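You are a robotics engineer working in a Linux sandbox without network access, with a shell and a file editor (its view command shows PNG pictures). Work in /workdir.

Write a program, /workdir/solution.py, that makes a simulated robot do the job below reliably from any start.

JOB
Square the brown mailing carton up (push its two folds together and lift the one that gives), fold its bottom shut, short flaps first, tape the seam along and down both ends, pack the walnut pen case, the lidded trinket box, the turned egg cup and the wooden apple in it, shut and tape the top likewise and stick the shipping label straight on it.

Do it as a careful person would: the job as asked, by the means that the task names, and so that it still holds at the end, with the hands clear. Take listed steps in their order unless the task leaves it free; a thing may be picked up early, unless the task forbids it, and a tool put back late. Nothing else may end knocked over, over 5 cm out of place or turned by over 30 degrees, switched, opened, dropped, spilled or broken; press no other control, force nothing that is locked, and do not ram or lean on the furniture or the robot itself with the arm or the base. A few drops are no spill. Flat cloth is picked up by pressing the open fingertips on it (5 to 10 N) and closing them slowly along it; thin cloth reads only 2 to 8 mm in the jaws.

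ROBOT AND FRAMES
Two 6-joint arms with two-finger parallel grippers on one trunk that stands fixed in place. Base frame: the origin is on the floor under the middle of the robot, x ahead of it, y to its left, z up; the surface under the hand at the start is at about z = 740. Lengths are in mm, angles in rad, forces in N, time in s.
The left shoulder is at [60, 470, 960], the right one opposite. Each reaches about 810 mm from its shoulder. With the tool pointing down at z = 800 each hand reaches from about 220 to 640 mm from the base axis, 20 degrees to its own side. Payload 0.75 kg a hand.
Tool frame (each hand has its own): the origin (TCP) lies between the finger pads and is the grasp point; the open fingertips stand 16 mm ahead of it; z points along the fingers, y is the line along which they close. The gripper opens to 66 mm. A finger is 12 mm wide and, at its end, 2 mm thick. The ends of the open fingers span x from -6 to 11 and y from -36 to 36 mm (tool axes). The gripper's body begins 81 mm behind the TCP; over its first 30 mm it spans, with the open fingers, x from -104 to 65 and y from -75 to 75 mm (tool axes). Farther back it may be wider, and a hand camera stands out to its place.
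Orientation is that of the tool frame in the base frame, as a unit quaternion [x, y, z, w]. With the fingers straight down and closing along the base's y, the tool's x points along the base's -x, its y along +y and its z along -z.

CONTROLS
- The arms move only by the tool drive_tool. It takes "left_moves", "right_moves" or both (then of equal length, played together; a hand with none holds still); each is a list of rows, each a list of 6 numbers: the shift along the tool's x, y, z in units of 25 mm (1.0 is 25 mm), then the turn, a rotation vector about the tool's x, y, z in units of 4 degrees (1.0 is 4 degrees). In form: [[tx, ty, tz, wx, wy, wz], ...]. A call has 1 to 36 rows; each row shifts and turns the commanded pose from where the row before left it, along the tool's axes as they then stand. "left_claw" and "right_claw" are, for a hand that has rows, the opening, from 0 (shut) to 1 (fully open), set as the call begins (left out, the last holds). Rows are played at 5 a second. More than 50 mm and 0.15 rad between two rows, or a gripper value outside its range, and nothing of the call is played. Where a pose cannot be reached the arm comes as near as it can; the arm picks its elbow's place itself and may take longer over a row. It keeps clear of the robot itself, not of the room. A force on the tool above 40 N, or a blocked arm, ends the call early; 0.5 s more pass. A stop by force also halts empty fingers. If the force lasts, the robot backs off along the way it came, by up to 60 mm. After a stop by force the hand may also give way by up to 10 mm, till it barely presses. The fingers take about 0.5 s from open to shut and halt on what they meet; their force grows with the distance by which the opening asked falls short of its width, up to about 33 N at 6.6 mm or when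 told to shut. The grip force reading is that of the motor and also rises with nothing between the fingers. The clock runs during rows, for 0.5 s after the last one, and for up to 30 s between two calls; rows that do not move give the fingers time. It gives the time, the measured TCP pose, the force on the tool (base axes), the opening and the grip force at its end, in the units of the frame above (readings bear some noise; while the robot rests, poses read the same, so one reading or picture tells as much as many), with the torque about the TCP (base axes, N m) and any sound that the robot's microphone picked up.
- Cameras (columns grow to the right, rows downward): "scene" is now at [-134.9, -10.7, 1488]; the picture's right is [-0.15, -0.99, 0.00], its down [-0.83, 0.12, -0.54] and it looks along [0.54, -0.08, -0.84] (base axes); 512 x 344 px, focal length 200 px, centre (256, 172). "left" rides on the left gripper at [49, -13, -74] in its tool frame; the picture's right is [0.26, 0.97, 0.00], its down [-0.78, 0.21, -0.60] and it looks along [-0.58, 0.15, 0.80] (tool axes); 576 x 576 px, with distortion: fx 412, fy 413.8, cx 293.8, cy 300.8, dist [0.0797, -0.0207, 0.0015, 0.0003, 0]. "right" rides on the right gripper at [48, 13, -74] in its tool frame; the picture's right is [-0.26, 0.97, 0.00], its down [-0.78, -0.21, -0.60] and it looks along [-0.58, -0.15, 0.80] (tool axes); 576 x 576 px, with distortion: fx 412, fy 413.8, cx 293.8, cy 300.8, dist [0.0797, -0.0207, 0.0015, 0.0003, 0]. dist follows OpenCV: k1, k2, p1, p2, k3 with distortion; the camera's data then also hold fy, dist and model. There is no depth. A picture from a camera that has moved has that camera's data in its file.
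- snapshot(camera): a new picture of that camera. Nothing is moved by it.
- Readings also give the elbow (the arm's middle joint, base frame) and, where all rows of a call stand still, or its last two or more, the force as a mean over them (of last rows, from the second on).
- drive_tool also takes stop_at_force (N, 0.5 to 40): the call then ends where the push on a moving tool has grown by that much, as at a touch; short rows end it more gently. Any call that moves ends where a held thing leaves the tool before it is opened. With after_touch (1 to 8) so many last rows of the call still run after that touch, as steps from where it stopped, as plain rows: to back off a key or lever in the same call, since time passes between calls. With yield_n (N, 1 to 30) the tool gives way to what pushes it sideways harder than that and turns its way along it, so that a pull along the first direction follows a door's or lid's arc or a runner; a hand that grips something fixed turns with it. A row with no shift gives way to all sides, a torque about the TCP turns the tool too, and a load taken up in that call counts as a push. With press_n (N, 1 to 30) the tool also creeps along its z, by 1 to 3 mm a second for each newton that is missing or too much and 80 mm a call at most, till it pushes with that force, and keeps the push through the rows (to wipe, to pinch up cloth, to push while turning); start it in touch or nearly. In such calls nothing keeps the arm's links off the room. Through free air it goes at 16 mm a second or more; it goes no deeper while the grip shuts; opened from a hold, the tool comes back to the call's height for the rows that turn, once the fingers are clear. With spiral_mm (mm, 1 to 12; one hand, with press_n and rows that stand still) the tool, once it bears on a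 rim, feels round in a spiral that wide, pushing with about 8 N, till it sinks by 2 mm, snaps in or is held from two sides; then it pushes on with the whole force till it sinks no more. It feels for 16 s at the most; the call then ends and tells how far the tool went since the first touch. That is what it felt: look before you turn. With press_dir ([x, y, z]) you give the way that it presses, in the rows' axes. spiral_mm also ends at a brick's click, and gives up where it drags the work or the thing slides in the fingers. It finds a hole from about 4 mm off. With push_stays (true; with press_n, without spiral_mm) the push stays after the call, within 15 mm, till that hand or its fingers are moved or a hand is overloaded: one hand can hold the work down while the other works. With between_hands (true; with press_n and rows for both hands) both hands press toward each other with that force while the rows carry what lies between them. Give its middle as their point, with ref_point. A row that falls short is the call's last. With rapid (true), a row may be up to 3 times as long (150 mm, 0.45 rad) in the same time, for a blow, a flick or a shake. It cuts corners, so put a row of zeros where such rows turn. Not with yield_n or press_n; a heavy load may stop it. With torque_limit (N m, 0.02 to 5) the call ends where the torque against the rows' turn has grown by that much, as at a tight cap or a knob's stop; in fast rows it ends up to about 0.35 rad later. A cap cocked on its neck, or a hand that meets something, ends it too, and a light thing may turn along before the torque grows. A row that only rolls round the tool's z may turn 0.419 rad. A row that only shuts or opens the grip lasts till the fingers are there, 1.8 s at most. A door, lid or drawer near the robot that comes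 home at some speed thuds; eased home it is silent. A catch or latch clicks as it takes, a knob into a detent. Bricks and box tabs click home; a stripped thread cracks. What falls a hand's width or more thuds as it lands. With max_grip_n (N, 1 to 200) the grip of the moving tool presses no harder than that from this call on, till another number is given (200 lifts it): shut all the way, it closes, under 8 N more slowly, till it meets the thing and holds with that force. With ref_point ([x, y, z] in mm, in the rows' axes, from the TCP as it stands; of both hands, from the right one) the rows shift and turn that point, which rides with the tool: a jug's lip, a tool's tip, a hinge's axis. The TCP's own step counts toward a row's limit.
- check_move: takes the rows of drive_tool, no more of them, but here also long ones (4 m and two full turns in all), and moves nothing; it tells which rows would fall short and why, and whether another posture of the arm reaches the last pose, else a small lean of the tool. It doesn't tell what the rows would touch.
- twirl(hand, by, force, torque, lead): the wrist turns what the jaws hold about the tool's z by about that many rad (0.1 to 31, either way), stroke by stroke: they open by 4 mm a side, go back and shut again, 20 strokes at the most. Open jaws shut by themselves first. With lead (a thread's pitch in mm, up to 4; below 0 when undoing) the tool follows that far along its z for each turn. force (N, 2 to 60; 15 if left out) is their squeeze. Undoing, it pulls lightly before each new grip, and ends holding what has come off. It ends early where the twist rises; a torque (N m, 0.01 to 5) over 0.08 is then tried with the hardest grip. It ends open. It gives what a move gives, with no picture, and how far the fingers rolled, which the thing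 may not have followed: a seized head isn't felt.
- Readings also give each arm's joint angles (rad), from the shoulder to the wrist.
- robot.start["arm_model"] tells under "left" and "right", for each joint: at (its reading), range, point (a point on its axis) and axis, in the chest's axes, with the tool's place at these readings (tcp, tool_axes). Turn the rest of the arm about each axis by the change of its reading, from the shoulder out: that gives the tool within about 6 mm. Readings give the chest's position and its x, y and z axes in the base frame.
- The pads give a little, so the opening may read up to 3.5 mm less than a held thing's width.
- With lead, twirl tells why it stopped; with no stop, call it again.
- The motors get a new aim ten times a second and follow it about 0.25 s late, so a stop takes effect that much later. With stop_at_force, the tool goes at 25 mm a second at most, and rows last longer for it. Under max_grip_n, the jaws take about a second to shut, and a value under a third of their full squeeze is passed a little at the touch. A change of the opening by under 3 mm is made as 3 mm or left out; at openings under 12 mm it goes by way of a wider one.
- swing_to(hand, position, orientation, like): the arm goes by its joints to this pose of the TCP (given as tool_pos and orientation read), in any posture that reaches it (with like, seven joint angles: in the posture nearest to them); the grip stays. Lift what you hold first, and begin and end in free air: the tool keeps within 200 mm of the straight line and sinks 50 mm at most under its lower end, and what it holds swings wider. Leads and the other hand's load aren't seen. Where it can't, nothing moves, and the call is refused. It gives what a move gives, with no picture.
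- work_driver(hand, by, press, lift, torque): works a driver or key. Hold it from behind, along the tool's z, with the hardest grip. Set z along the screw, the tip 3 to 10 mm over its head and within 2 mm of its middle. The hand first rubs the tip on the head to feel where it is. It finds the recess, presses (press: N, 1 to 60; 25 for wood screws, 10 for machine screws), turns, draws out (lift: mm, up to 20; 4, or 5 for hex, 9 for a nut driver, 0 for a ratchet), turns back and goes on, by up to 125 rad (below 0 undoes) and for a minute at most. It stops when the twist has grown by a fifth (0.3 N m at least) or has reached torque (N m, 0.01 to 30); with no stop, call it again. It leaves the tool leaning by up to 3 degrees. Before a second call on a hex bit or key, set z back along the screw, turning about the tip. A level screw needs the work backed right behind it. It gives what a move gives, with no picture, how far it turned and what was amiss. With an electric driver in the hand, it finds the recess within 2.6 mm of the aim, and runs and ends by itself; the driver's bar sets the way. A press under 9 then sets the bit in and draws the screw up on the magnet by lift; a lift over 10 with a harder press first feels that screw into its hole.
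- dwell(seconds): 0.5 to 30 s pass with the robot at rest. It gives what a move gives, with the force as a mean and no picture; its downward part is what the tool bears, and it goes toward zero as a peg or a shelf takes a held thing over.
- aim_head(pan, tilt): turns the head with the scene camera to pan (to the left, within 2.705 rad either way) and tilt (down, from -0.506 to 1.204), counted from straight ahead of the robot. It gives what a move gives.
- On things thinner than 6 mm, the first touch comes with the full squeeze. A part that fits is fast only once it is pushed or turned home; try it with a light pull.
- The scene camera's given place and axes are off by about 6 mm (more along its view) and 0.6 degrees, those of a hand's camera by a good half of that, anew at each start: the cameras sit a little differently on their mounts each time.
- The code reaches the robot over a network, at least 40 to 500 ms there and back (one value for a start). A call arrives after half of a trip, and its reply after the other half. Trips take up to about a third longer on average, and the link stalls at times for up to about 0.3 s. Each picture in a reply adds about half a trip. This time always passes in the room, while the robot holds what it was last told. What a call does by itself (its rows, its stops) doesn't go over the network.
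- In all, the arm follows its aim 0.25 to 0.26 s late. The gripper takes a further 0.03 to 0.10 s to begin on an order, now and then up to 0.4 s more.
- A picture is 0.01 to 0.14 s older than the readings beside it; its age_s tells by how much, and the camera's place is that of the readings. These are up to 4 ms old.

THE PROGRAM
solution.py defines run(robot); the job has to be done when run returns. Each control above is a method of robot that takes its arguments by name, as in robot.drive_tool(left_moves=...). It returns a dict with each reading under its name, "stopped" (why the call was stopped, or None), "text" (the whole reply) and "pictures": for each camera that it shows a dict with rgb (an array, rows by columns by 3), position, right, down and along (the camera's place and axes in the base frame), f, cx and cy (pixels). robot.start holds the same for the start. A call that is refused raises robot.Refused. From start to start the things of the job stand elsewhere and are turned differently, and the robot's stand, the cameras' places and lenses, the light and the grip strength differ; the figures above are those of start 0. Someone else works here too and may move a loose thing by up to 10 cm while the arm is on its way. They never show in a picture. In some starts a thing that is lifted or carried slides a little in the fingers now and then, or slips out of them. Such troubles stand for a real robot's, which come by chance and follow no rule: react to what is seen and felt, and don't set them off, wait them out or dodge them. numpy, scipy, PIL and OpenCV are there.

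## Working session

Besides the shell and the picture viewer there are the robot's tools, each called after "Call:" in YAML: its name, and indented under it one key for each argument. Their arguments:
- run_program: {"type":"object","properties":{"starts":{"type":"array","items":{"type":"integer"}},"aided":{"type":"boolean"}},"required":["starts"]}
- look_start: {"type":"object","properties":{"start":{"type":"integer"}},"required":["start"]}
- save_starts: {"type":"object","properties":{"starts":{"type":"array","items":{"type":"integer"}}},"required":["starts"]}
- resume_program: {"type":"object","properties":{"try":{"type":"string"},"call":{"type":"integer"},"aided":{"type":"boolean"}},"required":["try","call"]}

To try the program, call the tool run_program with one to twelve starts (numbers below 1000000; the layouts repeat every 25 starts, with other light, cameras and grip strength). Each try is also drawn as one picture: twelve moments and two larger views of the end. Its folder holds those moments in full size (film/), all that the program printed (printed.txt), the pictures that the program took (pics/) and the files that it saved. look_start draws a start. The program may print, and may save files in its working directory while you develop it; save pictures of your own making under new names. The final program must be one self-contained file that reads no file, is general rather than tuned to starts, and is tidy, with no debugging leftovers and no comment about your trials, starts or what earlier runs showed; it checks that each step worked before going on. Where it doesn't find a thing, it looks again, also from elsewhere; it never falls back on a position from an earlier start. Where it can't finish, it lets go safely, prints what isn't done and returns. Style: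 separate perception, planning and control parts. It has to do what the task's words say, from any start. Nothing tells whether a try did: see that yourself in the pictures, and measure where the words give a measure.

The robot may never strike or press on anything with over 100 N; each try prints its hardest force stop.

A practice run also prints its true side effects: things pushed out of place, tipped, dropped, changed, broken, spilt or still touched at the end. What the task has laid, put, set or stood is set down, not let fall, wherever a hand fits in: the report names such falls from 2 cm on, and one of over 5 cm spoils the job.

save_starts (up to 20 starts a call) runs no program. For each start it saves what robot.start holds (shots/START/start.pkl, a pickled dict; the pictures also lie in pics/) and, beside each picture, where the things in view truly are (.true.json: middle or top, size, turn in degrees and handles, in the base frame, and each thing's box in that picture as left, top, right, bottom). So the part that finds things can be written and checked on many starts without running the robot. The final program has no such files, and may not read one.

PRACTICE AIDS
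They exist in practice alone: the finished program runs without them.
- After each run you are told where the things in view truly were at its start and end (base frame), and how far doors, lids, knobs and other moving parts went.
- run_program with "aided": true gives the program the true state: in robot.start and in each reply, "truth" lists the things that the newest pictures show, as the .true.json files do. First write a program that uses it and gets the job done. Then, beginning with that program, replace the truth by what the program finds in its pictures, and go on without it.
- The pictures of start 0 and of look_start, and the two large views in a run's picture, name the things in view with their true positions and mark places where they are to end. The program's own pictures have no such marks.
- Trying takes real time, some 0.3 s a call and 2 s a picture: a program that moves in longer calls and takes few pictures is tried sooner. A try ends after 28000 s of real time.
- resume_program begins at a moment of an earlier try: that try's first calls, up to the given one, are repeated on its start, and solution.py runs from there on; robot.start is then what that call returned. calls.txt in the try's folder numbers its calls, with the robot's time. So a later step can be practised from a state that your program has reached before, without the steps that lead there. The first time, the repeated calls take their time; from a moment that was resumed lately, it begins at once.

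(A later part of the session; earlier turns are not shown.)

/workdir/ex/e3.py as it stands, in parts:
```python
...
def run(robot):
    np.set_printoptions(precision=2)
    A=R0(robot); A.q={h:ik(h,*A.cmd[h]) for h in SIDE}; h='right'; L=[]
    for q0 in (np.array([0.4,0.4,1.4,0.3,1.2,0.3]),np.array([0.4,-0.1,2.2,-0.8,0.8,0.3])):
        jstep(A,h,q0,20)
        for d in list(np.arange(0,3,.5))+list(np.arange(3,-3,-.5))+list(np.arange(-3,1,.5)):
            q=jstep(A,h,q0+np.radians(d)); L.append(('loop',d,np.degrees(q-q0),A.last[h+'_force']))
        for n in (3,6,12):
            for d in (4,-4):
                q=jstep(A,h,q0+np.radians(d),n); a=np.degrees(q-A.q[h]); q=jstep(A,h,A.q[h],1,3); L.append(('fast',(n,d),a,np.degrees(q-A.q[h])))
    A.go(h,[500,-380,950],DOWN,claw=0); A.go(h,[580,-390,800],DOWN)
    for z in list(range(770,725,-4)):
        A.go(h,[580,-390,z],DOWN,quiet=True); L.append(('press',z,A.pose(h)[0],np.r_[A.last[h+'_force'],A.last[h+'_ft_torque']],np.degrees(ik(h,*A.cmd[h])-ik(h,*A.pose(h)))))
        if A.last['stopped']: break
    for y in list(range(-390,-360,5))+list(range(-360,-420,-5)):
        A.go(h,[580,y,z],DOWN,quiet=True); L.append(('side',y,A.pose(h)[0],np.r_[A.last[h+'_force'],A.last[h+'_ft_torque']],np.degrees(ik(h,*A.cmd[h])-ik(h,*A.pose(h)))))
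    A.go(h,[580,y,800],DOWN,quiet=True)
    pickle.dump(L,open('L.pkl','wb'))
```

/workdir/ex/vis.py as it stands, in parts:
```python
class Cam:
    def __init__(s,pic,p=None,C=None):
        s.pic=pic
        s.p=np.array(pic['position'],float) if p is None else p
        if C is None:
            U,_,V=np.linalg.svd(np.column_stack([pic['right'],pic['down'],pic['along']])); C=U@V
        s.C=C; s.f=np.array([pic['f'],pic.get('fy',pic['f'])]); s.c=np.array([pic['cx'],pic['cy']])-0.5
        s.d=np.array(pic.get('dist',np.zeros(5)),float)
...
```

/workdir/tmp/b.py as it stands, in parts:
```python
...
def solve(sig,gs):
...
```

Call:
run_program:
  starts: [4]
  aided: true

```text
start 4: the program crashed; ended at 34 s after 30 calls; force stops 0; side effects: none; picture: runs/007_start4/film.png
truly, at the start (base frame, mm): brown mailing carton middle [405.0, -150.0, 742.0], turned -90.0 degrees; walnut pen case middle [667.0, -227.0, 753.0], turned -71.0 degrees; brown mailing carton inside top [360.0, -150.0, 813.0], turned -90.0 degrees; lidded trinket box middle [514.0, 12.0, 761.0], turned -66.0 degrees; turned egg cup middle [420.0, 12.0, 761.0], turned 89.0 degrees; wooden apple middle [360.0, 170.0, 760.0], turned -154.0 degrees; shipping label middle [598.0, 80.0, 815.0], turned -90.0 degrees; brown mailing carton front bottom flap middle [319.0, -150.0, 742.0], turned to 0.0 degrees (shut 90.0, open 0.0); brown mailing carton back bottom flap middle [319.0, -290.0, 751.0], turned to 0.0 degrees (shut 90.0, open 0.0); brown mailing carton back wall middle [405.0, -290.0, 751.0], turned to 178.0 degrees (shut 90.0, open 0.0); brown mailing carton left bottom flap middle [323.0, -115.0, 748.0], turned to 0.0 degrees (shut 90.0, open 0.0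); brown mailing carton left wall middle [405.0, -115.0, 748.0], turned to 2.0 degrees (shut 90.0, open 0.0); brown mailing carton front top flap middle [491.0, -150.0, 742.0], turned to 0.0 degrees (shut 90.0, open 0.0); brown mailing carton back top flap middle [491.0, -290.0, 751.0], turned to 0.0 degrees (shut 90.0, open 0.0); brown mailing carton left top flap middle [487.0, -115.0, 748.0], turned to 0.0 degrees (shut 90.0, open 0.0); red tape gun middle [434.0, -526.0, 769.0], turned 10.0 degrees
truly, at the end (base frame, mm): brown mailing carton middle [405.0, -150.0, 742.0], turned -90.0 degrees; walnut pen case middle [667.0, -227.0, 753.0], turned -71.0 degrees; brown mailing carton inside top [360.0, -150.0, 813.0], turned -90.0 degrees; lidded trinket box middle [514.0, 12.0, 761.0], turned -66.0 degrees; turned egg cup middle [420.0, 12.0, 761.0], turned 89.0 degrees; wooden apple middle [360.0, 170.0, 760.0], turned -154.0 degrees; shipping label middle [598.0, 80.0, 815.0], turned -90.0 degrees; brown mailing carton front top flap middle [491.0, -150.0, 742.0], turned to 0.0 degrees (shut 90.0, open 0.0); brown mailing carton left wall middle [405.0, -115.0, 748.0], turned to 2.0 degrees (shut 90.0, open 0.0); brown mailing carton left top flap middle [487.0, -115.0, 748.0], turned to 0.0 degrees (shut 90.0, open 0.0); brown mailing carton back wall middle [405.0, -290.0, 751.0], turned to 178.0 degrees (shut 90.0, open 0.0); brown mailing carton back top flap middle [491.0, -290.0, 751.0], turned to 0.0 degrees (shut 90.0, open 0.0); brown mailing carton front bottom flap middle [319.0, -150.0, 742.0], turned to 0.0 degrees (shut 90.0, open 0.0); brown mailing carton left bottom flap middle [323.0, -115.0, 748.0], turned to 0.0 degrees (shut 90.0, open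 0.0); brown mailing carton back bottom flap middle [319.0, -290.0, 751.0], turned to 0.0 degrees (shut 90.0, open 0.0); red tape gun middle [434.0, -526.0, 769.0], turned 10.0 degrees
truly, parts that move: brown mailing carton front bottom flap turns from 90 (shut) to 0 (open) degrees: 0 at the start, 0 to 0 on the way, 0 at the end; brown mailing carton back bottom flap turns from 90 (shut) to 0 (open) degrees: 0 at the start, 0 to 0 on the way, 0 at the end; brown mailing carton back wall turns from 90 (shut) to 0 (open) degrees: 178 at the start, 178 to 178 on the way, 178 at the end; brown mailing carton left bottom flap turns from 90 (shut) to 0 (open) degrees: 0 at the start, 0 to 0 on the way, 0 at the end; brown mailing carton left wall turns from 90 (shut) to 0 (open) degrees: 2 at the start, 2 to 2 on the way, 2 at the end; brown mailing carton front top flap turns from 90 (shut) to 0 (open) degrees: 0 at the start, 0 to 0 on the way, 0 at the end; brown mailing carton back top flap turns from 90 (shut) to 0 (open) degrees: 0 at the start, 0 to 0 on the way, 0 at the end; brown mailing carton left top flap turns from 90 (shut) to 0 (open) degrees: 0 at the start, 0 to 0 on the way, 0 at the end
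Traceback (most recent call last):
  File "solution.py", line 115, in run
    q=jstep(A,h,q0+np.radians(d),n); a=np.degrees(q-A.q[h]); q=jstep(A,h,A.q[h],1,3); L.append(('fast',(n,d),a,np.degrees(q-A.q[h])))
  File "solution.py", line 103, in jstep
    A.last=A.r.drive_tool(**{h+'_moves':rows+[[0.]*6]*wait},**kw); A.cmd[h]=end; A.q[h]=q
           ~~~~~~~~~~~~~~^^^^^^^^^^^^^^^^^^^^^^^^^^^^^^^^^^^^^^^^
Refused: row 1 steps farther than a row can; nothing moved
```

```bash
cd /workdir; python3 -c "
import pickle,glob,numpy as np
np.set_printoptions(precision=2,suppress=True,linewidth=200)
L=pickle.load(open(sorted(glob.glob('runs/*/L.pkl'))[-1],'rb'))
for i,l in enumerate(L):
    if l[0]=='loop':
        if i<26: print(l[1],l[2]-l[1],l[3])
    else: print(*l)
"
```

```text
Traceback (most recent call last):
  File "<string>", line 4, in <module>
    L=pickle.load(open(sorted(glob.glob('runs/*/L.pkl'))[-1],'rb'))
                       ~~~~~~~~~~~~~~~~~~~~~~~~~~~~~~~~~^^^^
IndexError: list index out of range
```

```bash
cd /workdir; sed -i 's/for n in (3,6,12):/for n in (4,8,16):/' ex/e3.py; cat ex/lib0.py ex/kin.py ex/e3.py > solution.py
```

```text
(no output)
```

Call:
run_program:
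  starts: [4]
  aided: true

```text
start 4: the program ran to its end; ended at 144 s after 108 calls; force stops 1, the hardest at 40 N; side effects: none; picture: runs/008_start4/film.png
truly, at the start (base frame, mm): brown mailing carton middle [405.0, -150.0, 742.0], turned -90.0 degrees; walnut pen case middle [667.0, -227.0, 753.0], turned -71.0 degrees; brown mailing carton inside top [360.0, -150.0, 813.0], turned -90.0 degrees; lidded trinket box middle [514.0, 12.0, 761.0], turned -66.0 degrees; turned egg cup middle [420.0, 12.0, 761.0], turned 89.0 degrees; wooden apple middle [360.0, 170.0, 760.0], turned -154.0 degrees; shipping label middle [598.0, 80.0, 815.0], turned -90.0 degrees; brown mailing carton front bottom flap middle [319.0, -150.0, 742.0], turned to 0.0 degrees (shut 90.0, open 0.0); brown mailing carton back bottom flap middle [319.0, -290.0, 751.0], turned to 0.0 degrees (shut 90.0, open 0.0); brown mailing carton back wall middle [405.0, -290.0, 751.0], turned to 178.0 degrees (shut 90.0, open 0.0); brown mailing carton left bottom flap middle [323.0, -115.0, 748.0], turned to 0.0 degrees (shut 90.0, open 0.0); brown mailing carton left wall middle [405.0, -115.0, 748.0], turned to 2.0 degrees (shut 90.0, open 0.0); brown mailing carton front top flap middle [491.0, -150.0, 742.0], turned to 0.0 degrees (shut 90.0, open 0.0); brown mailing carton back top flap middle [491.0, -290.0, 751.0], turned to 0.0 degrees (shut 90.0, open 0.0); brown mailing carton left top flap middle [487.0, -115.0, 748.0], turned to 0.0 degrees (shut 90.0, open 0.0); red tape gun middle [434.0, -526.0, 769.0], turned 10.0 degrees
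truly, at the end (base frame, mm): brown mailing carton middle [405.0, -150.0, 742.0], turned -90.0 degrees; walnut pen case middle [667.0, -227.0, 753.0], turned -71.0 degrees; brown mailing carton inside top [360.0, -150.0, 813.0], turned -90.0 degrees; lidded trinket box middle [514.0, 12.0, 761.0], turned -66.0 degrees; turned egg cup middle [420.0, 12.0, 761.0], turned 89.0 degrees; wooden apple middle [360.0, 170.0, 760.0], turned -154.0 degrees; shipping label middle [598.0, 80.0, 815.0], turned -90.0 degrees; brown mailing carton back top flap middle [491.0, -290.0, 751.0], turned to 0.0 degrees (shut 90.0, open 0.0); red tape gun middle [434.0, -526.0, 769.0], turned 10.0 degrees; brown mailing carton back wall middle [405.0, -290.0, 751.0], turned to 178.0 degrees (shut 90.0, open 0.0); brown mailing carton back bottom flap middle [319.0, -290.0, 751.0], turned to 0.0 degrees (shut 90.0, open 0.0); leaflet middle [819.0, -220.0, 873.0], turned -90.0 degrees; brown mailing carton left top flap middle [487.0, -115.0, 748.0], turned to 0.0 degrees (shut 90.0, open 0.0); brown mailing carton left wall middle [405.0, -115.0, 748.0], turned to 2.0 degrees (shut 90.0, open 0.0); brown mailing carton front bottom flap middle [319.0, -150.0, 742.0], turned to 0.0 degrees (shut 90.0, open 0.0); brown mailing carton left bottom flap middle [323.0, -115.0, 748.0], turned to 0.0 degrees (shut 90.0, open 0.0)
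truly, parts that move: brown mailing carton front bottom flap turns from 90 (shut) to 0 (open) degrees: 0 at the start, 0 to 0 on the way, 0 at the end; brown mailing carton back bottom flap turns from 90 (shut) to 0 (open) degrees: 0 at the start, 0 to 0 on the way, 0 at the end; brown mailing carton back wall turns from 90 (shut) to 0 (open) degrees: 178 at the start, 178 to 178 on the way, 178 at the end; brown mailing carton left bottom flap turns from 90 (shut) to 0 (open) degrees: 0 at the start, 0 to 0 on the way, 0 at the end; brown mailing carton left wall turns from 90 (shut) to 0 (open) degrees: 2 at the start, 2 to 2 on the way, 2 at the end; brown mailing carton front top flap turns from 90 (shut) to 0 (open) degrees: 0 at the start, 0 to 0 on the way, 0 at the end; brown mailing carton back top flap turns from 90 (shut) to 0 (open) degrees: 0 at the start, 0 to 0 on the way, 0 at the end; brown mailing carton left top flap turns from 90 (shut) to 0 (open) degrees: 0 at the start, 0 to 0 on the way, 0 at the end
right t 114.6 at [ 498.4 -379.4  949.4] err [-1.6  0.6 -0.6] [ 0.23 -0.23  0.57] F [-4.4, -1.1, -0.6] gap 0.0 q [0.202, 0.34, 0.0, 1.478, 0.003, 1.319, 0.19]
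right t 116.3 at [ 575.1 -388.2  799.8] err [-4.9  1.8 -0.2] [0.34 0.46 0.11] F [-4.7, -1.3, 0.1] gap 0.0 q [0.155, 0.782, 0.0, 1.243, 0.009, 1.126, 0.15]
STOP stopped in row 1 (right hand): the force on the tool passed its limit at 40 N (the readings are from after the stop); the commanded pose is now the measured one
```

```bash
cd /workdir; python3 -c "
import pickle,glob,numpy as np
np.set_printoptions(precision=2,suppress=True,linewidth=200)
L=pickle.load(open(sorted(glob.glob('runs/*/L.pkl'))[-1],'rb'))
for i,l in enumerate(L):
    if l[0]=='loop':
        if i<26: print(l[1],l[2]-l[1],l[3])
    else: print(*l)
"
```

```text
0.0 [ 0.26 -0.19  0.08 -0.32  0.42  0.57] [-3.2, -1.1, 0.6]
0.5 [-0.08 -0.3  -0.3  -0.34 -0.06  0.14] [-1.5, -1.2, 0.6]
1.0 [-0.09 -0.22 -0.67 -0.09  0.25  0.26] [-0.4, -0.5, 0.7]
1.5 [-0.29 -0.23 -0.58  0.19  0.19 -0.15] [-0.7, -0.8, 0.4]
2.0 [-0.03 -0.39 -0.34 -0.11 -0.23  0.24] [0.5, -0.6, 0.5]
2.5 [-0.1  -0.33 -0.41 -0.02 -0.17  0.03] [-0.3, 0.3, 0.4]
3.0 [-0.14 -0.17 -0.61 -0.04  0.12  0.27] [-1.7, -0.7, 0.5]
2.5 [ 0.35  0.38 -0.14  0.13  0.49  0.72] [-0.6, -0.8, -0.6]
2.0 [0.23 0.96 0.2  0.14 0.37 0.44] [-0.5, 0.4, -1.8]
1.5 [0.27 1.01 0.6  0.24 0.01 0.22] [0.2, 1.6, -1.1]
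1.0 [0.12 1.1  0.52 0.38 0.23 0.06] [0.3, 1.0, -1.6]
0.5 [-0.    1.21  0.46  0.6   0.49 -0.1 ] [1.1, 0.6, -1.8]
0.0 [-0.02  1.15  0.52  0.45  0.4  -0.09] [1.1, -0.1, -1.6]
-0.5 [ 0.13  1.06  0.56  0.37  0.1  -0.19] [1.8, 0.3, -1.4]
-1.0 [0.15 1.27 0.36 0.26 0.27 0.23] [2.0, 0.5, -1.7]
-1.5 [0.18 1.41 0.07 0.26 0.55 0.06] [2.0, 0.8, -1.0]
-2.0 [0.16 1.44 0.16 0.28 0.79 0.03] [0.5, 0.6, -1.8]
-2.5 [0.06 1.27 0.38 0.33 0.43 0.41] [0.8, 0.1, -2.3]
-3.0 [0.17 1.37 0.15 0.26 0.55 0.42] [1.3, 0.3, -2.3]
-2.5 [-0.26  0.78 -0.2   0.09 -0.14 -0.01] [3.4, 1.5, 0.3]
-2.0 [-0.    0.22 -0.47 -0.07  0.21 -0.11] [1.2, 0.7, 0.9]
-1.5 [-0.11 -0.25 -0.53 -0.01 -0.1  -0.18] [-0.6, 0.3, 0.8]
-1.0 [-0.34 -0.3  -0.43  0.28 -0.04 -0.35] [-0.5, -0.5, 1.1]
-0.5 [-0.06 -0.37 -0.38 -0.12  0.    0.08] [-0.4, 0.0, 1.0]
0.0 [-0.3  -0.25 -0.48  0.06 -0.02 -0.08] [0.5, -0.2, 1.4]
0.5 [-0.25 -0.23 -0.56  0.14  0.03 -0.14] [-0.2, 0.2, 1.2]
fast (4, 4) [-0.21 -0.23 -0.85 -0.17  0.15 -0.31] [-0.23 -0.14 -0.86 -0.06  0.3  -0.36]
fast (4, -4) [-0.24  1.16  0.23  0.39  0.75 -0.07] [-0.2   1.13  0.15  0.18  0.65  0.03]
fast (8, 4) [ 0.04 -0.52 -0.48 -0.32  0.14  0.2 ] [ 0.03 -0.47 -0.34  0.07  0.19  0.15]
fast (8, -4) [-0.01  1.1   0.78  0.49  0.1  -0.24] [-0.    1.05  0.6   0.35 -0.02 -0.06]
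fast (16, 4) [-0.17 -0.22 -0.56 -0.25 -0.1  -0.34] [-0.22 -0.15 -0.51 -0.16  0.01 -0.43]
fast (16, -4) [-0.05  1.19  0.66  0.6   0.18  0.05] [-0.04  1.18  0.29  0.36  0.15 -0.06]
fast (4, 4) [-0.36 -0.36 -0.34  0.09 -0.52 -0.31] [-0.31 -0.35 -0.25  0.13 -0.47 -0.27]
fast (4, -4) [0.29 0.64 0.77 0.67 0.2  0.27] [0.26 0.52 0.76 0.67 0.05 0.34]
fast (8, 4) [-0.18 -0.59 -0.15 -0.05 -0.5   0.18] [-0.1  -0.54 -0.11  0.08 -0.35  0.15]
fast (8, -4) [-0.2   0.53  1.2   0.35 -0.58  0.25] [-0.29  0.48  1.15  0.37 -0.83  0.18]
fast (16, 4) [-0.04 -0.32 -0.31 -0.03 -0.3   0.16] [-0.01 -0.31 -0.25 -0.07 -0.3   0.36]
fast (16, -4) [0.39 0.94 0.46 0.47 0.32 0.42] [0.4  0.92 0.34 0.53 0.28 0.24]
press 770 [ 578.6 -387.7  772.8] [-1.8  -0.5   1.1  -0.05  0.08  0.  ] [-0.14  0.52 -0.44 -0.39 -0.03  0.16]
press 766 [ 578.7 -387.6  767.7] [-2.5  -0.8   1.9  -0.01  0.08  0.02] [-0.15  0.39 -0.41 -0.39  0.07  0.16]
press 762 [ 577.9 -387.8  762.3] [-4.1  -1.    0.9  -0.06  0.07  0.  ] [-0.07  0.11 -0.15 -0.6  -0.34  0.34]
press 758 [ 578.2 -387.7  758.4] [-4.3   0.1   1.1  -0.03  0.11  0.  ] [-0.09  0.13 -0.19 -0.58 -0.22  0.32]
press 754 [ 578.8 -387.8  756.8] [-7.4  -1.8   5.6  -0.01  0.13  0.03] [-0.07  0.37 -0.13 -0.57 -0.4   0.21]
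press 750 [ 579.  -387.9  756.7] [-12.4   -2.1   13.3   -0.01   0.21   0.01] [-0.06  0.77 -0.08 -0.57 -0.85  0.23]
press 746 [ 579.2 -387.9  756.6] [-18.2   -2.8   20.9   -0.07   0.35   0.03] [-0.05  1.17 -0.04 -0.57 -1.29  0.23]
press 742 [ 579.3 -387.9  756.5] [-21.4   -2.9   27.1   -0.04   0.42  -0.01] [-0.05  1.6  -0.05 -0.57 -1.71  0.23]
press 738 [ 579.2 -387.2  756.8] [-0.6   0.3  -0.5   0.   -0.09  0.  ] [-0.17  2.01  0.07 -0.45 -2.37  0.29]
side -390 [ 579.3 -387.2  756.9] [-2.1  -0.6  -0.4   0.03 -0.06  0.01] [-0.17  2.08 -0.04 -0.43 -2.21  0.28]
side -385 [ 578.7 -384.2  757.1] [-3.2  -0.6   0.1   0.02 -0.1   0.01] [ 0.05  2.12 -0.09 -0.48 -2.43  0.4 ]
side -380 [ 579.5 -379.1  758.7] [-4.1  -0.5   0.    0.04 -0.05  0.  ] [ 0.04  2.29 -0.09 -0.43 -2.37  0.37]
side -375 [ 578.8 -374.4  759. ] [-3.5  -0.1   0.9   0.02 -0.12 -0.03] [ 0.06  2.38 -0.22 -0.46 -2.44  0.29]
side -370 [ 579.1 -369.3  759.9] [-3.8  -0.5   0.6   0.03 -0.11  0.01] [ 0.05  2.49 -0.26 -0.44 -2.4   0.38]
side -365 [ 579.9 -363.8  759.9] [-4.8  -1.7   0.5   0.01 -0.08  0.02] [ 0.05  2.41 -0.1  -0.54 -2.34  0.43]
side -360 [ 579.8 -359.3  760.4] [-4.6  -0.9   1.7   0.01 -0.07  0.  ] [ 0.07  2.41  0.01 -0.44 -2.57  0.28]
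side -365 [ 580.3 -360.6  760.5] [-3.7   0.5   0.9   0.04 -0.04 -0.05] [-0.31  2.18  0.49 -0.44 -2.83  0.01]
side -370 [ 581.3 -366.1  760.3] [-0.2  -0.6   0.4   0.01  0.03 -0.02] [-0.24  2.    0.83 -0.44 -2.99 -0.03]
side -375 [ 580.1 -370.7  758.4] [ 2.8   0.2  -0.2  -0.02  0.12 -0.01] [-0.3   1.95  0.54 -0.46 -2.76 -0.08]
side -380 [ 580.5 -376.2  757.4] [ 2.6  -0.1   0.8  -0.03  0.12 -0.02] [-0.25  1.79  0.64 -0.46 -2.71 -0.02]
side -385 [ 580.3 -377.   756.7] [ 3.7   1.2   4.6  -0.01  0.12 -0.02] [-0.65  1.56  0.96 -0.61 -2.89 -0.12]
side -390 [ 580.3 -376.9  756.7] [ 5.3   2.9   3.   -0.05  0.1  -0.02] [-1.21  1.49  1.12 -0.59 -2.87 -0.23]
side -395 [ 580.2 -377.   756.7] [ 7.4   4.6   2.1   0.    0.1  -0.02] [-1.66  1.47  1.15 -0.82 -2.74 -0.1 ]
side -400 [ 580.  -377.7  756.6] [ 6.5   5.4   3.8   0.    0.11 -0.04] [-2.09  1.48  1.12 -0.94 -2.59 -0.25]
side -405 [ 579.6 -378.7  756.8] [ 6.2   6.5   3.7   0.02  0.08 -0.07] [-2.49  1.5   1.12 -1.07 -2.6  -0.24]
side -410 [ 579.2 -382.3  756.8] [ 5.1   5.7   2.8  -0.14  0.12 -0.02] [-2.61  1.51  1.1  -1.22 -2.7  -0.16]
side -415 [ 579.  -386.6  756.8] [ 4.5   5.6   2.7  -0.1   0.13 -0.01] [-2.69  1.5   1.13 -1.24 -2.83 -0.23]
```

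```bash
cd /workdir
mkdir -p src; cat > src/10_geometry.py <<'E'
"""Sets up a flat mailing carton, packs it, tapes it and labels it with two light arms.

Parts, in this order: geometry, arm model, perception, planning, control, the job.
Lengths are in mm and angles in rad unless a name says degrees.
"""
import itertools

import cv2
import numpy as np
from scipy.optimize import least_squares
from scipy.spatial.transform import Rotation

# ======================================================================================
# Geometry
# ======================================================================================

X, Y, Z = np.eye(3)
TABLE = 740.0
DEG = np.pi / 180


class Failed(Exception):
    """A step could not be done, or its check did not pass."""


def unit(v):
    v = np.asarray(v, float)
    return v / np.linalg.norm(v)


def rx(a):
    c, s = np.cos(a), np.sin(a)
    return np.array([[1, 0, 0], [0, c, -s], [0, s, c]])


def ry(a):
    c, s = np.cos(a), np.sin(a)
    return np.array([[c, 0, s], [0, 1, 0], [-s, 0, c]])


def rz(a):
    c, s = np.cos(a), np.sin(a)
    return np.array([[c, -s, 0], [s, c, 0], [0, 0, 1]])


def turn(vector):
    return cv2.Rodrigues(np.asarray(vector, float))[0]


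def turn_vector(matrix):
    return Rotation.from_matrix(matrix).as_rotvec()


def wrap(angle, period=2 * np.pi):
    return (angle + period / 2) % period - period / 2


def axes(z, x):
    """The rotation whose z axis is z and whose x axis is as near to x as can be."""
    z = unit(z)
    x = unit(x - z * np.dot(x, z))
    return np.column_stack([x, np.cross(z, x), z])


class Pose:
    """A place p and a rotation R. pose @ other chains poses, pose(points) maps points."""

    def __init__(self, p=(0, 0, 0), R=np.eye(3)):
        self.p = np.array(p, float)
        self.R = np.array(R, float)

    def __matmul__(self, other):
        return Pose(self.p + self.R @ other.p, self.R @ other.R)

    def __call__(self, points):
        return np.asarray(points, float) @ self.R.T + self.p

    def inverse(self):
        return Pose(-self.R.T @ self.p, self.R.T)

    def shifted(self, shift):
        return Pose(self.p + shift, self.R)

    def backed(self, distance):
        """The pose drawn back along its own z axis."""
        return self.shifted(-distance * self.R[:, 2])

    def turned(self, vector, about):
        R = turn(vector)
        return Pose(about + R @ (self.p - about), R @ self.R)

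    def toward(self, other, share):
        return Pose(self.p + (other.p - self.p) * share,
                    self.R @ turn(turn_vector(self.R.T @ other.R) * share))

    def apart(self, other):
        """Distance and angle to another pose."""
        cosine = (np.sum(self.R * other.R) - 1) / 2
        return np.linalg.norm(other.p - self.p), np.arccos(np.clip(cosine, -1, 1))

    @property
    def yaw(self):
        return np.arctan2(self.R[1, 0], self.R[0, 0])


def on_table(x, y, yaw=0.0):
    return Pose([x, y, TABLE], rz(yaw))


CORNER_SIGNS = np.array(list(itertools.product((-1.0, 1.0), repeat=3)))
BOX_EDGES = [(i, j) for i in range(8) for j in range(i + 1, 8) if i ^ j in (1, 2, 4)]


def box_corners(pose, size):
    return pose(CORNER_SIGNS * np.asarray(size) / 2)


E
cat > src/20_arm.py <<'E'
# ======================================================================================
# Arm model
# ======================================================================================

HANDS = ("left", "right")
JOINT_RANGE = np.array([[-3.054, 3.054], [-1.815, 1.221], [0.035, 3.106],
                        [-3.054, 3.054], [-1.832, 2.199], [-3.054, 3.054]])
JOINT_STIFFNESS = np.array([80.0, 530.0, 450.0, 70.0, 120.0, 20.0])    # N m / rad
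UPPER_ARM = np.array([60.0, 0.0, 300.0])
FOREARM = 300.0
WRIST_TO_TCP = 199.7
FINGERTIP = 16.0
FULL_GAP = 66.0
TOOL_AXES = ry(np.pi / 2)
CAMERA_MOUNT = {"left": Pose([48.6, -13, -74.2], turn(np.array([-31.17, -23.98, 72.42]) * DEG)),
                "right": Pose([48.6, 13, -74.2], turn(np.array([-25.65, -33.32, 100.8]) * DEG))}


class Arm:
    """Kinematics of one arm, with the errors of its joint readings and camera mount."""

    def __init__(self, name):
        self.name = name
        self.side = 1.0 if name == "right" else -1.0
        self.shoulder = np.array([60.0, -470.0 * self.side, 960.0])
        self.errors = np.zeros(12)    # six joint offsets, then the camera's shift and turn

    @property
    def offsets(self):
        return self.errors[:6]

    @property
    def mount(self):
        nominal = CAMERA_MOUNT[self.name]
        return Pose(nominal.p + self.errors[6:9], turn(self.errors[9:]) @ nominal.R)

    def chain(self, q):
        """The tool's pose, and a point on and the direction of each joint's axis."""
        s = self.side
        waist = rz(s * q[0])
        elbow = self.shoulder + waist @ ry(q[1]) @ UPPER_ARM
        fore = waist @ ry(q[1] + q[2] - np.pi / 2)
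        wrist = elbow + FOREARM * fore[:, 0]
        hand = fore @ rx(s * q[3]) @ ry(q[4])
        tool = Pose(wrist + WRIST_TO_TCP * hand[:, 0], hand @ rx(s * q[5]) @ TOOL_AXES)
        points = np.array([self.shoulder, self.shoulder, elbow, wrist, wrist, wrist])
        directions = np.array([s * Z, waist[:, 1], waist[:, 1], s * fore[:, 0], hand[:, 1],
                               s * hand[:, 0]])
        return tool, points, directions

    def tool(self, q):
        return self.chain(q)[0]

    def joints(self, pose, near=None):
        """Joint angles for a tool pose (None if too far), nearest to the given ones."""
        s = self.side
        wrist = pose.p - WRIST_TO_TCP * pose.R[:, 2] - self.shoulder
        out, upper = np.hypot(wrist[0], wrist[1]), np.linalg.norm(UPPER_ARM)
        cosine = (wrist @ wrist - upper ** 2 - FOREARM ** 2) / (2 * upper * FOREARM)
        if abs(cosine) > 1:
            return None
        bend, crook = np.arccos(cosine), np.arctan2(UPPER_ARM[0], UPPER_ARM[2])
        waist = np.arctan2(wrist[1], wrist[0])
        lift = (np.arctan2(out, wrist[2]) - crook
                - np.arctan2(FOREARM * np.sin(bend), upper + FOREARM * cosine))
        M = (rz(waist) @ ry(lift + bend + crook - np.pi / 2)).T @ pose.R @ TOOL_AXES.T
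        options = [np.array([s * waist, lift, bend + crook,
                             s * np.arctan2(k * M[1, 0], -k * M[2, 0]),
                             k * np.arccos(np.clip(M[0, 0], -1, 1)),
                             s * np.arctan2(k * M[0, 1], k * M[0, 2])]) for k in (1, -1)]
        if near is None:
            return options[0]
        return min(options, key=lambda q: np.abs(q - near)[3:].sum())

    def spare(self, q):
        """How far the joints are from their limits and from the stretched arm."""
        if q is None:
            return -1.0
        motor = q - self.offsets
        return min(np.min(motor - JOINT_RANGE[:, 0]), np.min(JOINT_RANGE[:, 1] - motor),
                   (motor[2] - 0.35) / 2)

    def torques(self, q, force, point):
        """Joint torques (N m) that go with a force at a point."""
        _, points, directions = self.chain(q)
        return np.sum(np.cross(point - points, force) * directions, axis=1) / 1000

    def friction_lag(self, q, sense):
        """By how much the joints rest off their command after moving in the given sense."""
        tool, points, _ = self.chain(q)
        outward = rz(self.side * q[0])[:, 0]
        reach = (np.array([points[2], points[3], tool.p]) - self.shoulder) @ outward / 1000
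        load = reach @ [8.3, 8.9, 3.6]
        middle = np.array([0, 0.07 * load, 0.0, 0, 0.1, 0])
        half = np.array([0.15, 0.25 + 0.08 * abs(load), 0.48, 0.25, 0.2, 0.15])
        return (middle - half * sense) * DEG


E
cat > src/30_camera.py <<'E'
# ======================================================================================
# Perception: cameras and outlines
# ======================================================================================


class View:
    """A picture with the pose of its camera (x right, y down, z along the view)."""

    def __init__(self, picture, hand=None, motor=None):
        self.rgb = np.asarray(picture["rgb"])
        self.hand, self.motor = hand, motor
        u, _, v = np.linalg.svd(np.column_stack([picture[k] for k in ("right", "down", "along")]))
        self.pose = Pose(picture["position"], u @ v)
        self.focal = np.array([picture["f"], picture.get("fy", picture["f"])], float)
        self.centre = np.array([picture["cx"], picture["cy"]]) - 0.5
        self.dist = np.array(picture.get("dist", np.zeros(5)), float)
        self.size = np.array(self.rgb.shape[1::-1])
        self.smooth = cv2.GaussianBlur(self.rgb.astype(np.float32), (0, 0), 0.7)
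        total = self.smooth.sum(axis=2) + 20
        self.warmth = (self.smooth[..., 0] - self.smooth[..., 2]) / total

    def project(self, points, pose=None):
        pose = pose or self.pose
        local = (np.asarray(points, float) - pose.p) @ pose.R
        xy = np.clip(local[..., :2] / np.maximum(local[..., 2:], 1.0), -3, 3)
        x, y = xy[..., 0], xy[..., 1]
        k1, k2, p1, p2, _ = self.dist
        r = np.minimum(x * x + y * y, 2.0)
        gain = 1 + k1 * r + k2 * r * r
        bent = np.stack([x * gain + 2 * p1 * x * y + p2 * (r + 2 * x * x),
                         y * gain + p1 * (r + 2 * y * y) + 2 * p2 * x * y], axis=-1)
        return bent * self.focal + self.centre

    def rays(self, pixels):
        pixels = np.asarray(pixels, float)
        flat = ((pixels - self.centre) / self.focal).reshape(-1, 1, 2)
        xy = cv2.undistortPoints(flat, np.eye(3), self.dist).reshape(pixels.shape)
        return np.concatenate([xy, np.ones_like(xy[..., :1])], axis=-1) @ self.pose.R.T

    def at_height(self, pixels, z):
        rays = self.rays(pixels)
        return self.pose.p + rays * ((z - self.pose.p[2]) / rays[..., 2:])

    def holds(self, pixels, margin=0):
        return np.all((pixels >= margin) & (pixels <= self.size - 1 - margin), axis=-1)

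    def sample(self, image, pixels):
        pixels = np.asarray(pixels, np.float32)
        grid = pixels.reshape(-1, 1, 2) if pixels.ndim == 2 else pixels
        values = cv2.remap(image, grid, None, cv2.INTER_LINEAR, borderMode=cv2.BORDER_REPLICATE)
        return values[:, 0] if pixels.ndim == 2 else values

    def covered(self, solids):
        """The mask of the pixels that convex solids (arrays of points) cover."""
        mask = np.zeros(self.rgb.shape[:2], np.uint8)
        for points in solids:
            hull = cv2.convexHull(np.round(self.project(points) * 8).astype(np.int32))
            cv2.fillConvexPoly(mask, hull, 1, shift=3)
        return mask


def edge_points(corners, count=5):
    shares = np.linspace(0, 1, count)[:, None]
    return np.concatenate([corners[i] + (corners[j] - corners[i]) * shares for i, j in BOX_EDGES])


class Outline:
    """Points on the outline of a set of boxes in one view, and where the picture has them."""

    def __init__(self, view, boxes, step=6.0):
        self.view = view
        rows = []
        for k, corners in enumerate(boxes):
            spans = corners[[4, 2, 1]] - corners[0]
            for i, j in BOX_EDGES:
                facing = [(CORNER_SIGNS[i, a] * spans[a]) @ (view.pose.p - corners[i]) > 0
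                          for a in range(3) if CORNER_SIGNS[i, a] == CORNER_SIGNS[j, a]]
                count = int(np.linalg.norm(corners[j] - corners[i]) / step)
                if facing[0] != facing[1]:
                    rows += [(k, i, j, (n + 0.5) / count) for n in range(count)]
        self.rows = np.array(rows)
        box, first, second = self.rows[:, :3].astype(int).T
        points = self.points(boxes)
        self.pixels = view.project(points)
        along = view.project(points + (boxes[box, second] - boxes[box, first]) * 0.01) - self.pixels
        normals = along[:, ::-1] * [1, -1] / (np.linalg.norm(along, axis=1)[:, None] + 1e-9)
        outward = self.pixels - view.project(boxes[box].mean(axis=1))
        self.normals = normals * np.sign(np.sum(outward * normals, axis=1))[:, None]
        mask = view.covered([edge_points(corners) for corners in boxes])
        free = view.holds(self.pixels, 4)
        for distance in (1.6, 4, 8):
            free &= view.sample(mask, np.round(self.pixels + distance * self.normals)) == 0
        self.keep(free)

    def keep(self, chosen):
        self.rows, self.pixels = self.rows[chosen], self.pixels[chosen]
        self.normals = self.normals[chosen]

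    def points(self, boxes):
        box, first, second = self.rows[:, :3].astype(int).T
        share = self.rows[:, 3:]
        return boxes[box, first] * (1 - share) + boxes[box, second] * share

    def snap(self, reach):
        """Moves each point to the step from card to table within reach; drops those with none."""
        if len(self.rows):
            self.pixels, found = find_steps(self.view, self.view.warmth, self.pixels, self.normals,
                                            reach, 0.06, -0.04)
            self.keep(found)
        return self

    def misses(self, boxes, camera=None):
        gap = self.view.project(self.points(boxes), camera) - self.pixels
        return np.sum(gap * self.normals, axis=1)


def find_steps(view, image, pixels, normals, reach, inside, outside):
    """Along each normal, the steepest fall from above inside to below outside."""
    steps = np.arange(-reach - 4, reach + 4.01, 0.5)
    values = view.sample(image, pixels[:, None] + steps[None, :, None] * normals[:, None])
    fall = values[:, 6:-10] - values[:, 10:-6]
    score = np.where((values[:, :-16] > inside) & (values[:, 16:] < outside), fall, 0)
    best, each = score.argmax(axis=1), np.arange(len(pixels))
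    found = (score[each, best] > 0.3 * abs(inside - outside)) & (best > 0) & (best < fall.shape[1] - 1)
    best = np.clip(best, 1, fall.shape[1] - 2)
    before, at, after = (fall[each, best + k] for k in (-1, 0, 1))
    fine = np.clip(0.5 * (before - after) / np.minimum(before - 2 * at + after, -1e-6), -1, 1)
    return pixels + normals * (steps[8:-8][best] + 0.5 * fine)[:, None], found


def robust_fit(misses, start, spread, scale, centre=None, rounds=4):
    """Gauss-Newton fit that discounts misses beyond scale, with a prior of the given spread."""
    x, spread = np.array(start, float), np.asarray(spread, float)
    centre = x.copy() if centre is None else centre
    for _ in range(rounds):
        r = misses(x)
        J = np.column_stack([(misses(x + 1e-3 * step) - r) * 1e3 for step in np.diag(spread)])
        weight = 1 / (1 + (r / scale) ** 2)
        information = J.T @ (J * weight[:, None]) + np.eye(len(x)) * 4
        x -= spread * np.linalg.solve(information, J.T @ (r * weight) + 4 * (x - centre) / spread)
    return x, 2 * spread * np.sqrt(np.diag(np.linalg.inv(information)))


E
cat > src/32_carton.py <<'E'
# ======================================================================================
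# Perception: the carton, and the arms' errors as measured against it
# ======================================================================================

LONG, SHORT, HEIGHT, FLAP, CARD = 210.0, 140.0, 101.0, 71.0, 3.4


def flat_carton(pose):
    """The boxes of the flat carton. Its x runs from the left fold to the right one, its y to
    the top flaps, and its origin lies under the middle of the lower long wall."""
    low, high, layer = CARD / 2, CARD / 2 + SHORT * np.sin(2 * DEG), 3.3
    left, right = -LONG / 2, LONG / 2 + SHORT
    boxes = []
    for x0, z0, x1, z1 in ((left, low, left + LONG, low), (left + LONG, low, right, high),
                           (right - LONG, high + layer, right, high + layer),
                           (left, low + layer, left + SHORT, high + layer)):
        wall = pose @ Pose([(x0 + x1) / 2, 0, (z0 + z1) / 2], ry(-np.arctan2(z1 - z0, x1 - x0)))
        hinge = HEIGHT / 2 - (0 if x1 - x0 > SHORT + 1 else 3.6)
        boxes.append(box_corners(wall, [x1 - x0 + 2, HEIGHT, CARD]))
        for end in (-1, 1):
            flap = wall @ Pose([0, end * (hinge + FLAP / 2), 0])
            boxes.append(box_corners(flap, [x1 - x0 - 5, FLAP + 0.6, CARD]))
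    return np.array(boxes)


def flat_middle(pose):
    return pose([SHORT / 2, 0, 5])


def top_view(view, image, z, low, high, cell):
    """The image as seen from straight above, on the plane at height z; rows go along x."""
    x, y = np.meshgrid(np.arange(low[0], high[0], cell), np.arange(low[1], high[1], cell),
                       indexing="ij")
    pixels = view.project(np.stack([x, y, np.full_like(x, z)], axis=-1))
    return view.sample(image, pixels), view.holds(pixels)


def find_flat_carton(view):
    """The flat carton's pose from the head's picture, or None."""
    low, cell = np.array([60.0, -800.0]), 4.0
    warmth, seen = top_view(view, view.warmth, TABLE + 8, low, (900, 500), cell)
    bright = top_view(view, view.smooth.max(axis=2), TABLE + 8, low, (900, 500), cell)[0]
    score = (((warmth > 0.11) & (warmth < 0.36) & (bright > 80)) * 1.0 - (warmth < -0.04)) * seen
    grid = np.stack(np.meshgrid(*[np.arange(-62, 63) * cell] * 2, indexing="ij"), axis=-1)
    half, best = np.array([(LONG + SHORT) / 2, HEIGHT / 2 + FLAP]), (0.0, None)
    for yaw in np.arange(-180, 0, 3) * DEG:
        beyond = np.max(np.abs(grid @ rz(yaw)[:2, :2]) - half, axis=-1)
        inside, rim = beyond < 0, (beyond > 0) & (beyond < 20)
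        fit = cv2.filter2D(score, -1, inside / inside.sum() - 0.3 * rim / rim.sum(),
                           borderType=cv2.BORDER_CONSTANT)
        peak = np.unravel_index(fit.argmax(), fit.shape)
        if fit[peak] > best[0]:
            best = (fit[peak], on_table(*(low + cell * np.array(peak)), yaw) @ Pose(-X * SHORT / 2))
    if best[0] < 0.75:
        return None
    return refit_flat_carton([view], best[1], (5, 3, 2))


def refit_flat_carton(views, pose, reaches):
    x = np.array([*pose.p[:2], pose.yaw])
    for reach in reaches:
        outlines = [Outline(view, flat_carton(on_table(*x))).snap(reach) for view in views]

        def misses(x):
            boxes = flat_carton(on_table(*x))
            return np.concatenate([outline.misses(boxes) for outline in outlines])

        x, _ = robust_fit(misses, x, [30, 30, 0.2], max(reach / 5, 0.7))
    return on_table(*x)


def lock_on(view, boxes):
    """The boxes' outline in a view whose camera may be off by some degrees, or None."""
    guess = view.pose
    x, spread = np.zeros(6), np.array([15.0] * 3 + [0.06] * 3)

    def camera(x):
        return Pose(guess.p + x[:3], turn(x[3:]) @ guess.R)

    for reach in (70, 50, 30, 15, 8, 4, 3):
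        outline = Outline(view, boxes).snap(reach)
        if len(outline.rows) < 40:
            break
        x, _ = robust_fit(lambda x: outline.misses(boxes, camera(x)), x, spread, reach / 4,
                          np.zeros(6))
        view.pose = camera(x)
    view.pose = guess
    if len(outline.rows) < 60 or np.median(np.abs(outline.misses(boxes, camera(x)))) > 0.7:
        return None
    return outline


ERROR_SPREAD = np.r_[np.array([1.0, 0.5, 0.5, 3.0, 1.0, 4.0]) * DEG, [4.0] * 3, [0.3 * DEG] * 3]


def calibrate(arms, outlines, carton):
    """Fits both arms' errors and the flat carton's pose to outlines from the hand cameras.
    Returns that pose and each outline's median miss in pixels."""

    def each(x):
        arms["left"].errors, arms["right"].errors = x[:12], x[12:24]
        boxes = flat_carton(on_table(*x[24:]))
        return [o.misses(boxes, camera_pose(arms[o.view.hand], o.view.motor)) for o in outlines]

    x = np.r_[arms["left"].errors, arms["right"].errors, carton.p[:2], carton.yaw]
    centre, spread = np.r_[np.zeros(24), x[24:]], np.r_[ERROR_SPREAD, ERROR_SPREAD, 30, 30, 0.1]
    for scale in (30, 4, 1):
        x, _ = robust_fit(lambda x: np.concatenate(each(x)), x, spread, scale, centre, rounds=2)
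    return on_table(*x[24:]), [np.median(np.abs(miss)) for miss in each(x)]


def camera_pose(arm, motor):
    return arm.tool(motor + arm.offsets) @ arm.mount


E
cat > tmp/d.py <<'E'
import glob,pickle,json,time
for f in sorted(glob.glob('src/[123]*.py')): exec(open(f).read())
np.set_printoptions(precision=1,suppress=True,linewidth=200)
for s in range(25):
    d=pickle.load(open(f'shots/{s}/start.pkl','rb')); T={}
    for c in ['scene','left','right']:
        for t in json.load(open(f'shots/{s}/pics/000_{c}.true.json'))['things']: T[t['name']]=t
    t=T['brown mailing carton inside']; P=on_table(*t['top'][:2],t['yaw']*DEG)@Pose([0,45,0])
    c=find_flat_carton(View(d['pictures']['scene']))
    print(s,None if c is None else np.r_[(c.p-P.p)[:2],(c.yaw-P.yaw)/DEG],end='; ')
print()
rng=np.random.default_rng(0)
for run in ('19','2','44'):
    D=pickle.load(open(f'runs/005_start{run}/cal.pkl','rb')); c=find_flat_carton(View(D['views'][0]['pic'])); O=[]; t0=time.time()
    arms={h:Arm(h) for h in HANDS}
    for v in D['views'][1:]:
        a=arms[v['h']]; vw=View(v['pic'],v['h'],a.joints(Pose(*v['pose']),v['q'])); vw.pose=camera_pose(a,vw.motor); o=lock_on(vw,flat_carton(c))
        if o: O.append(o)
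    c2,m=calibrate(arms,O,c); print(run,len(O),c.p,c2.p,c2.yaw/DEG,np.max(m),time.time()-t0)
    Q={h:[o.view.motor for o in O if o.view.hand==h] for h in HANDS}
    for n in (4,6,8):
      E=[]
      for k in range(4):
        a2={h:Arm(h) for h in HANDS}; sub=[]
        for h in HANDS: L=[o for o in O if o.view.hand==h]; sub+=[L[i] for i in rng.choice(len(L),n,replace=False)]
        c3,m=calibrate(a2,sub,c)
        E+=[np.mean([np.linalg.norm(arms[h].tool(q+arms[h].offsets).p-a2[h].tool(q+a2[h].offsets).p) for q in Q[h]]) for h in HANDS]
      print('  n',n,np.array(E))
E
python3 tmp/d.py
```

```text
0 [ 10.  -10.5  -0.1]; 1 [ 0.4 -0.6 -0.4]; 2 [ 1.9  7.5 -0.3]; 3 [-5.3  0.5 -1. ]; 4 [13.1  2.3 -0.1]; 5 [6.3 7.  0.5]; 6 [-5.6  7.3  0.6]; 7 [-17.3  11.5   0.3]; 8 [-11.8   7.4   0.5]; 9 [ 0.5  1.7 -0.2]; 10 [-1.5 -7.9 -1. ]; 11 [13.8 -3.1 -0.5]; 12 [-2.3 -7.  -0.8]; 13 [-15.3  -9.9   0.1]; 14 [-15.4   1.6  -0.5]; 15 [-1.2 -1.2  0.8]; 16 [ -1.7 -15.7  -0.3]; 17 [  9.7 -16.1  -1.5]; 18 [ 4.2 -7.3  0. ]; 19 [ 1.  -3.2 -1.4]; 20 [ 8.  -7.  -0.7]; 21 [-13.2   0.8  -0.3]; 22 [13.5 -8.   0.8]; 23 [11.9  1.1  0.1]; 24 [ 1.  -0.7 -0.4]; 
19 44 [469.9 -29.4 740. ] [465.7 -25.4 740. ] -82.61408765398426 1.0139126635030749 3.4334919452667236
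  n 4 [1.9 1.7 1.2 0.8 1.2 1.8 0.9 1.1]
  n 6 [2.4 0.6 1.  1.4 0.5 0.4 0.8 1. ]
  n 8 [0.4 0.6 0.7 1.1 0.8 0.1 0.8 1. ]
2 44 [429.1 -55.1 740. ] [428.  -59.6 740. ] -106.10545954392498 1.4767991639295894 3.3706371784210205
  n 4 [1.5 0.8 1.6 4.2 0.8 1.2 3.6 0.3]
  n 6 [1.5 1.4 2.4 1.8 1.6 1.3 1.1 1.7]
  n 8 [1.3 1.7 1.6 2.6 1.  1.  0.9 0.9]
44 44 [485.  -35.2 740. ] [464.9 -25.4 740. ] -82.47522737547011 1.160418971345611 3.339080810546875
  n 4 [2.5 2.4 2.4 4.7 4.8 1.5 1.5 2. ]
  n 6 [0.9 1.7 1.8 0.6 1.8 1.2 2.1 1.9]
  n 8 [0.5 0.6 1.2 1.2 0.3 0.6 0.9 1.4]
```

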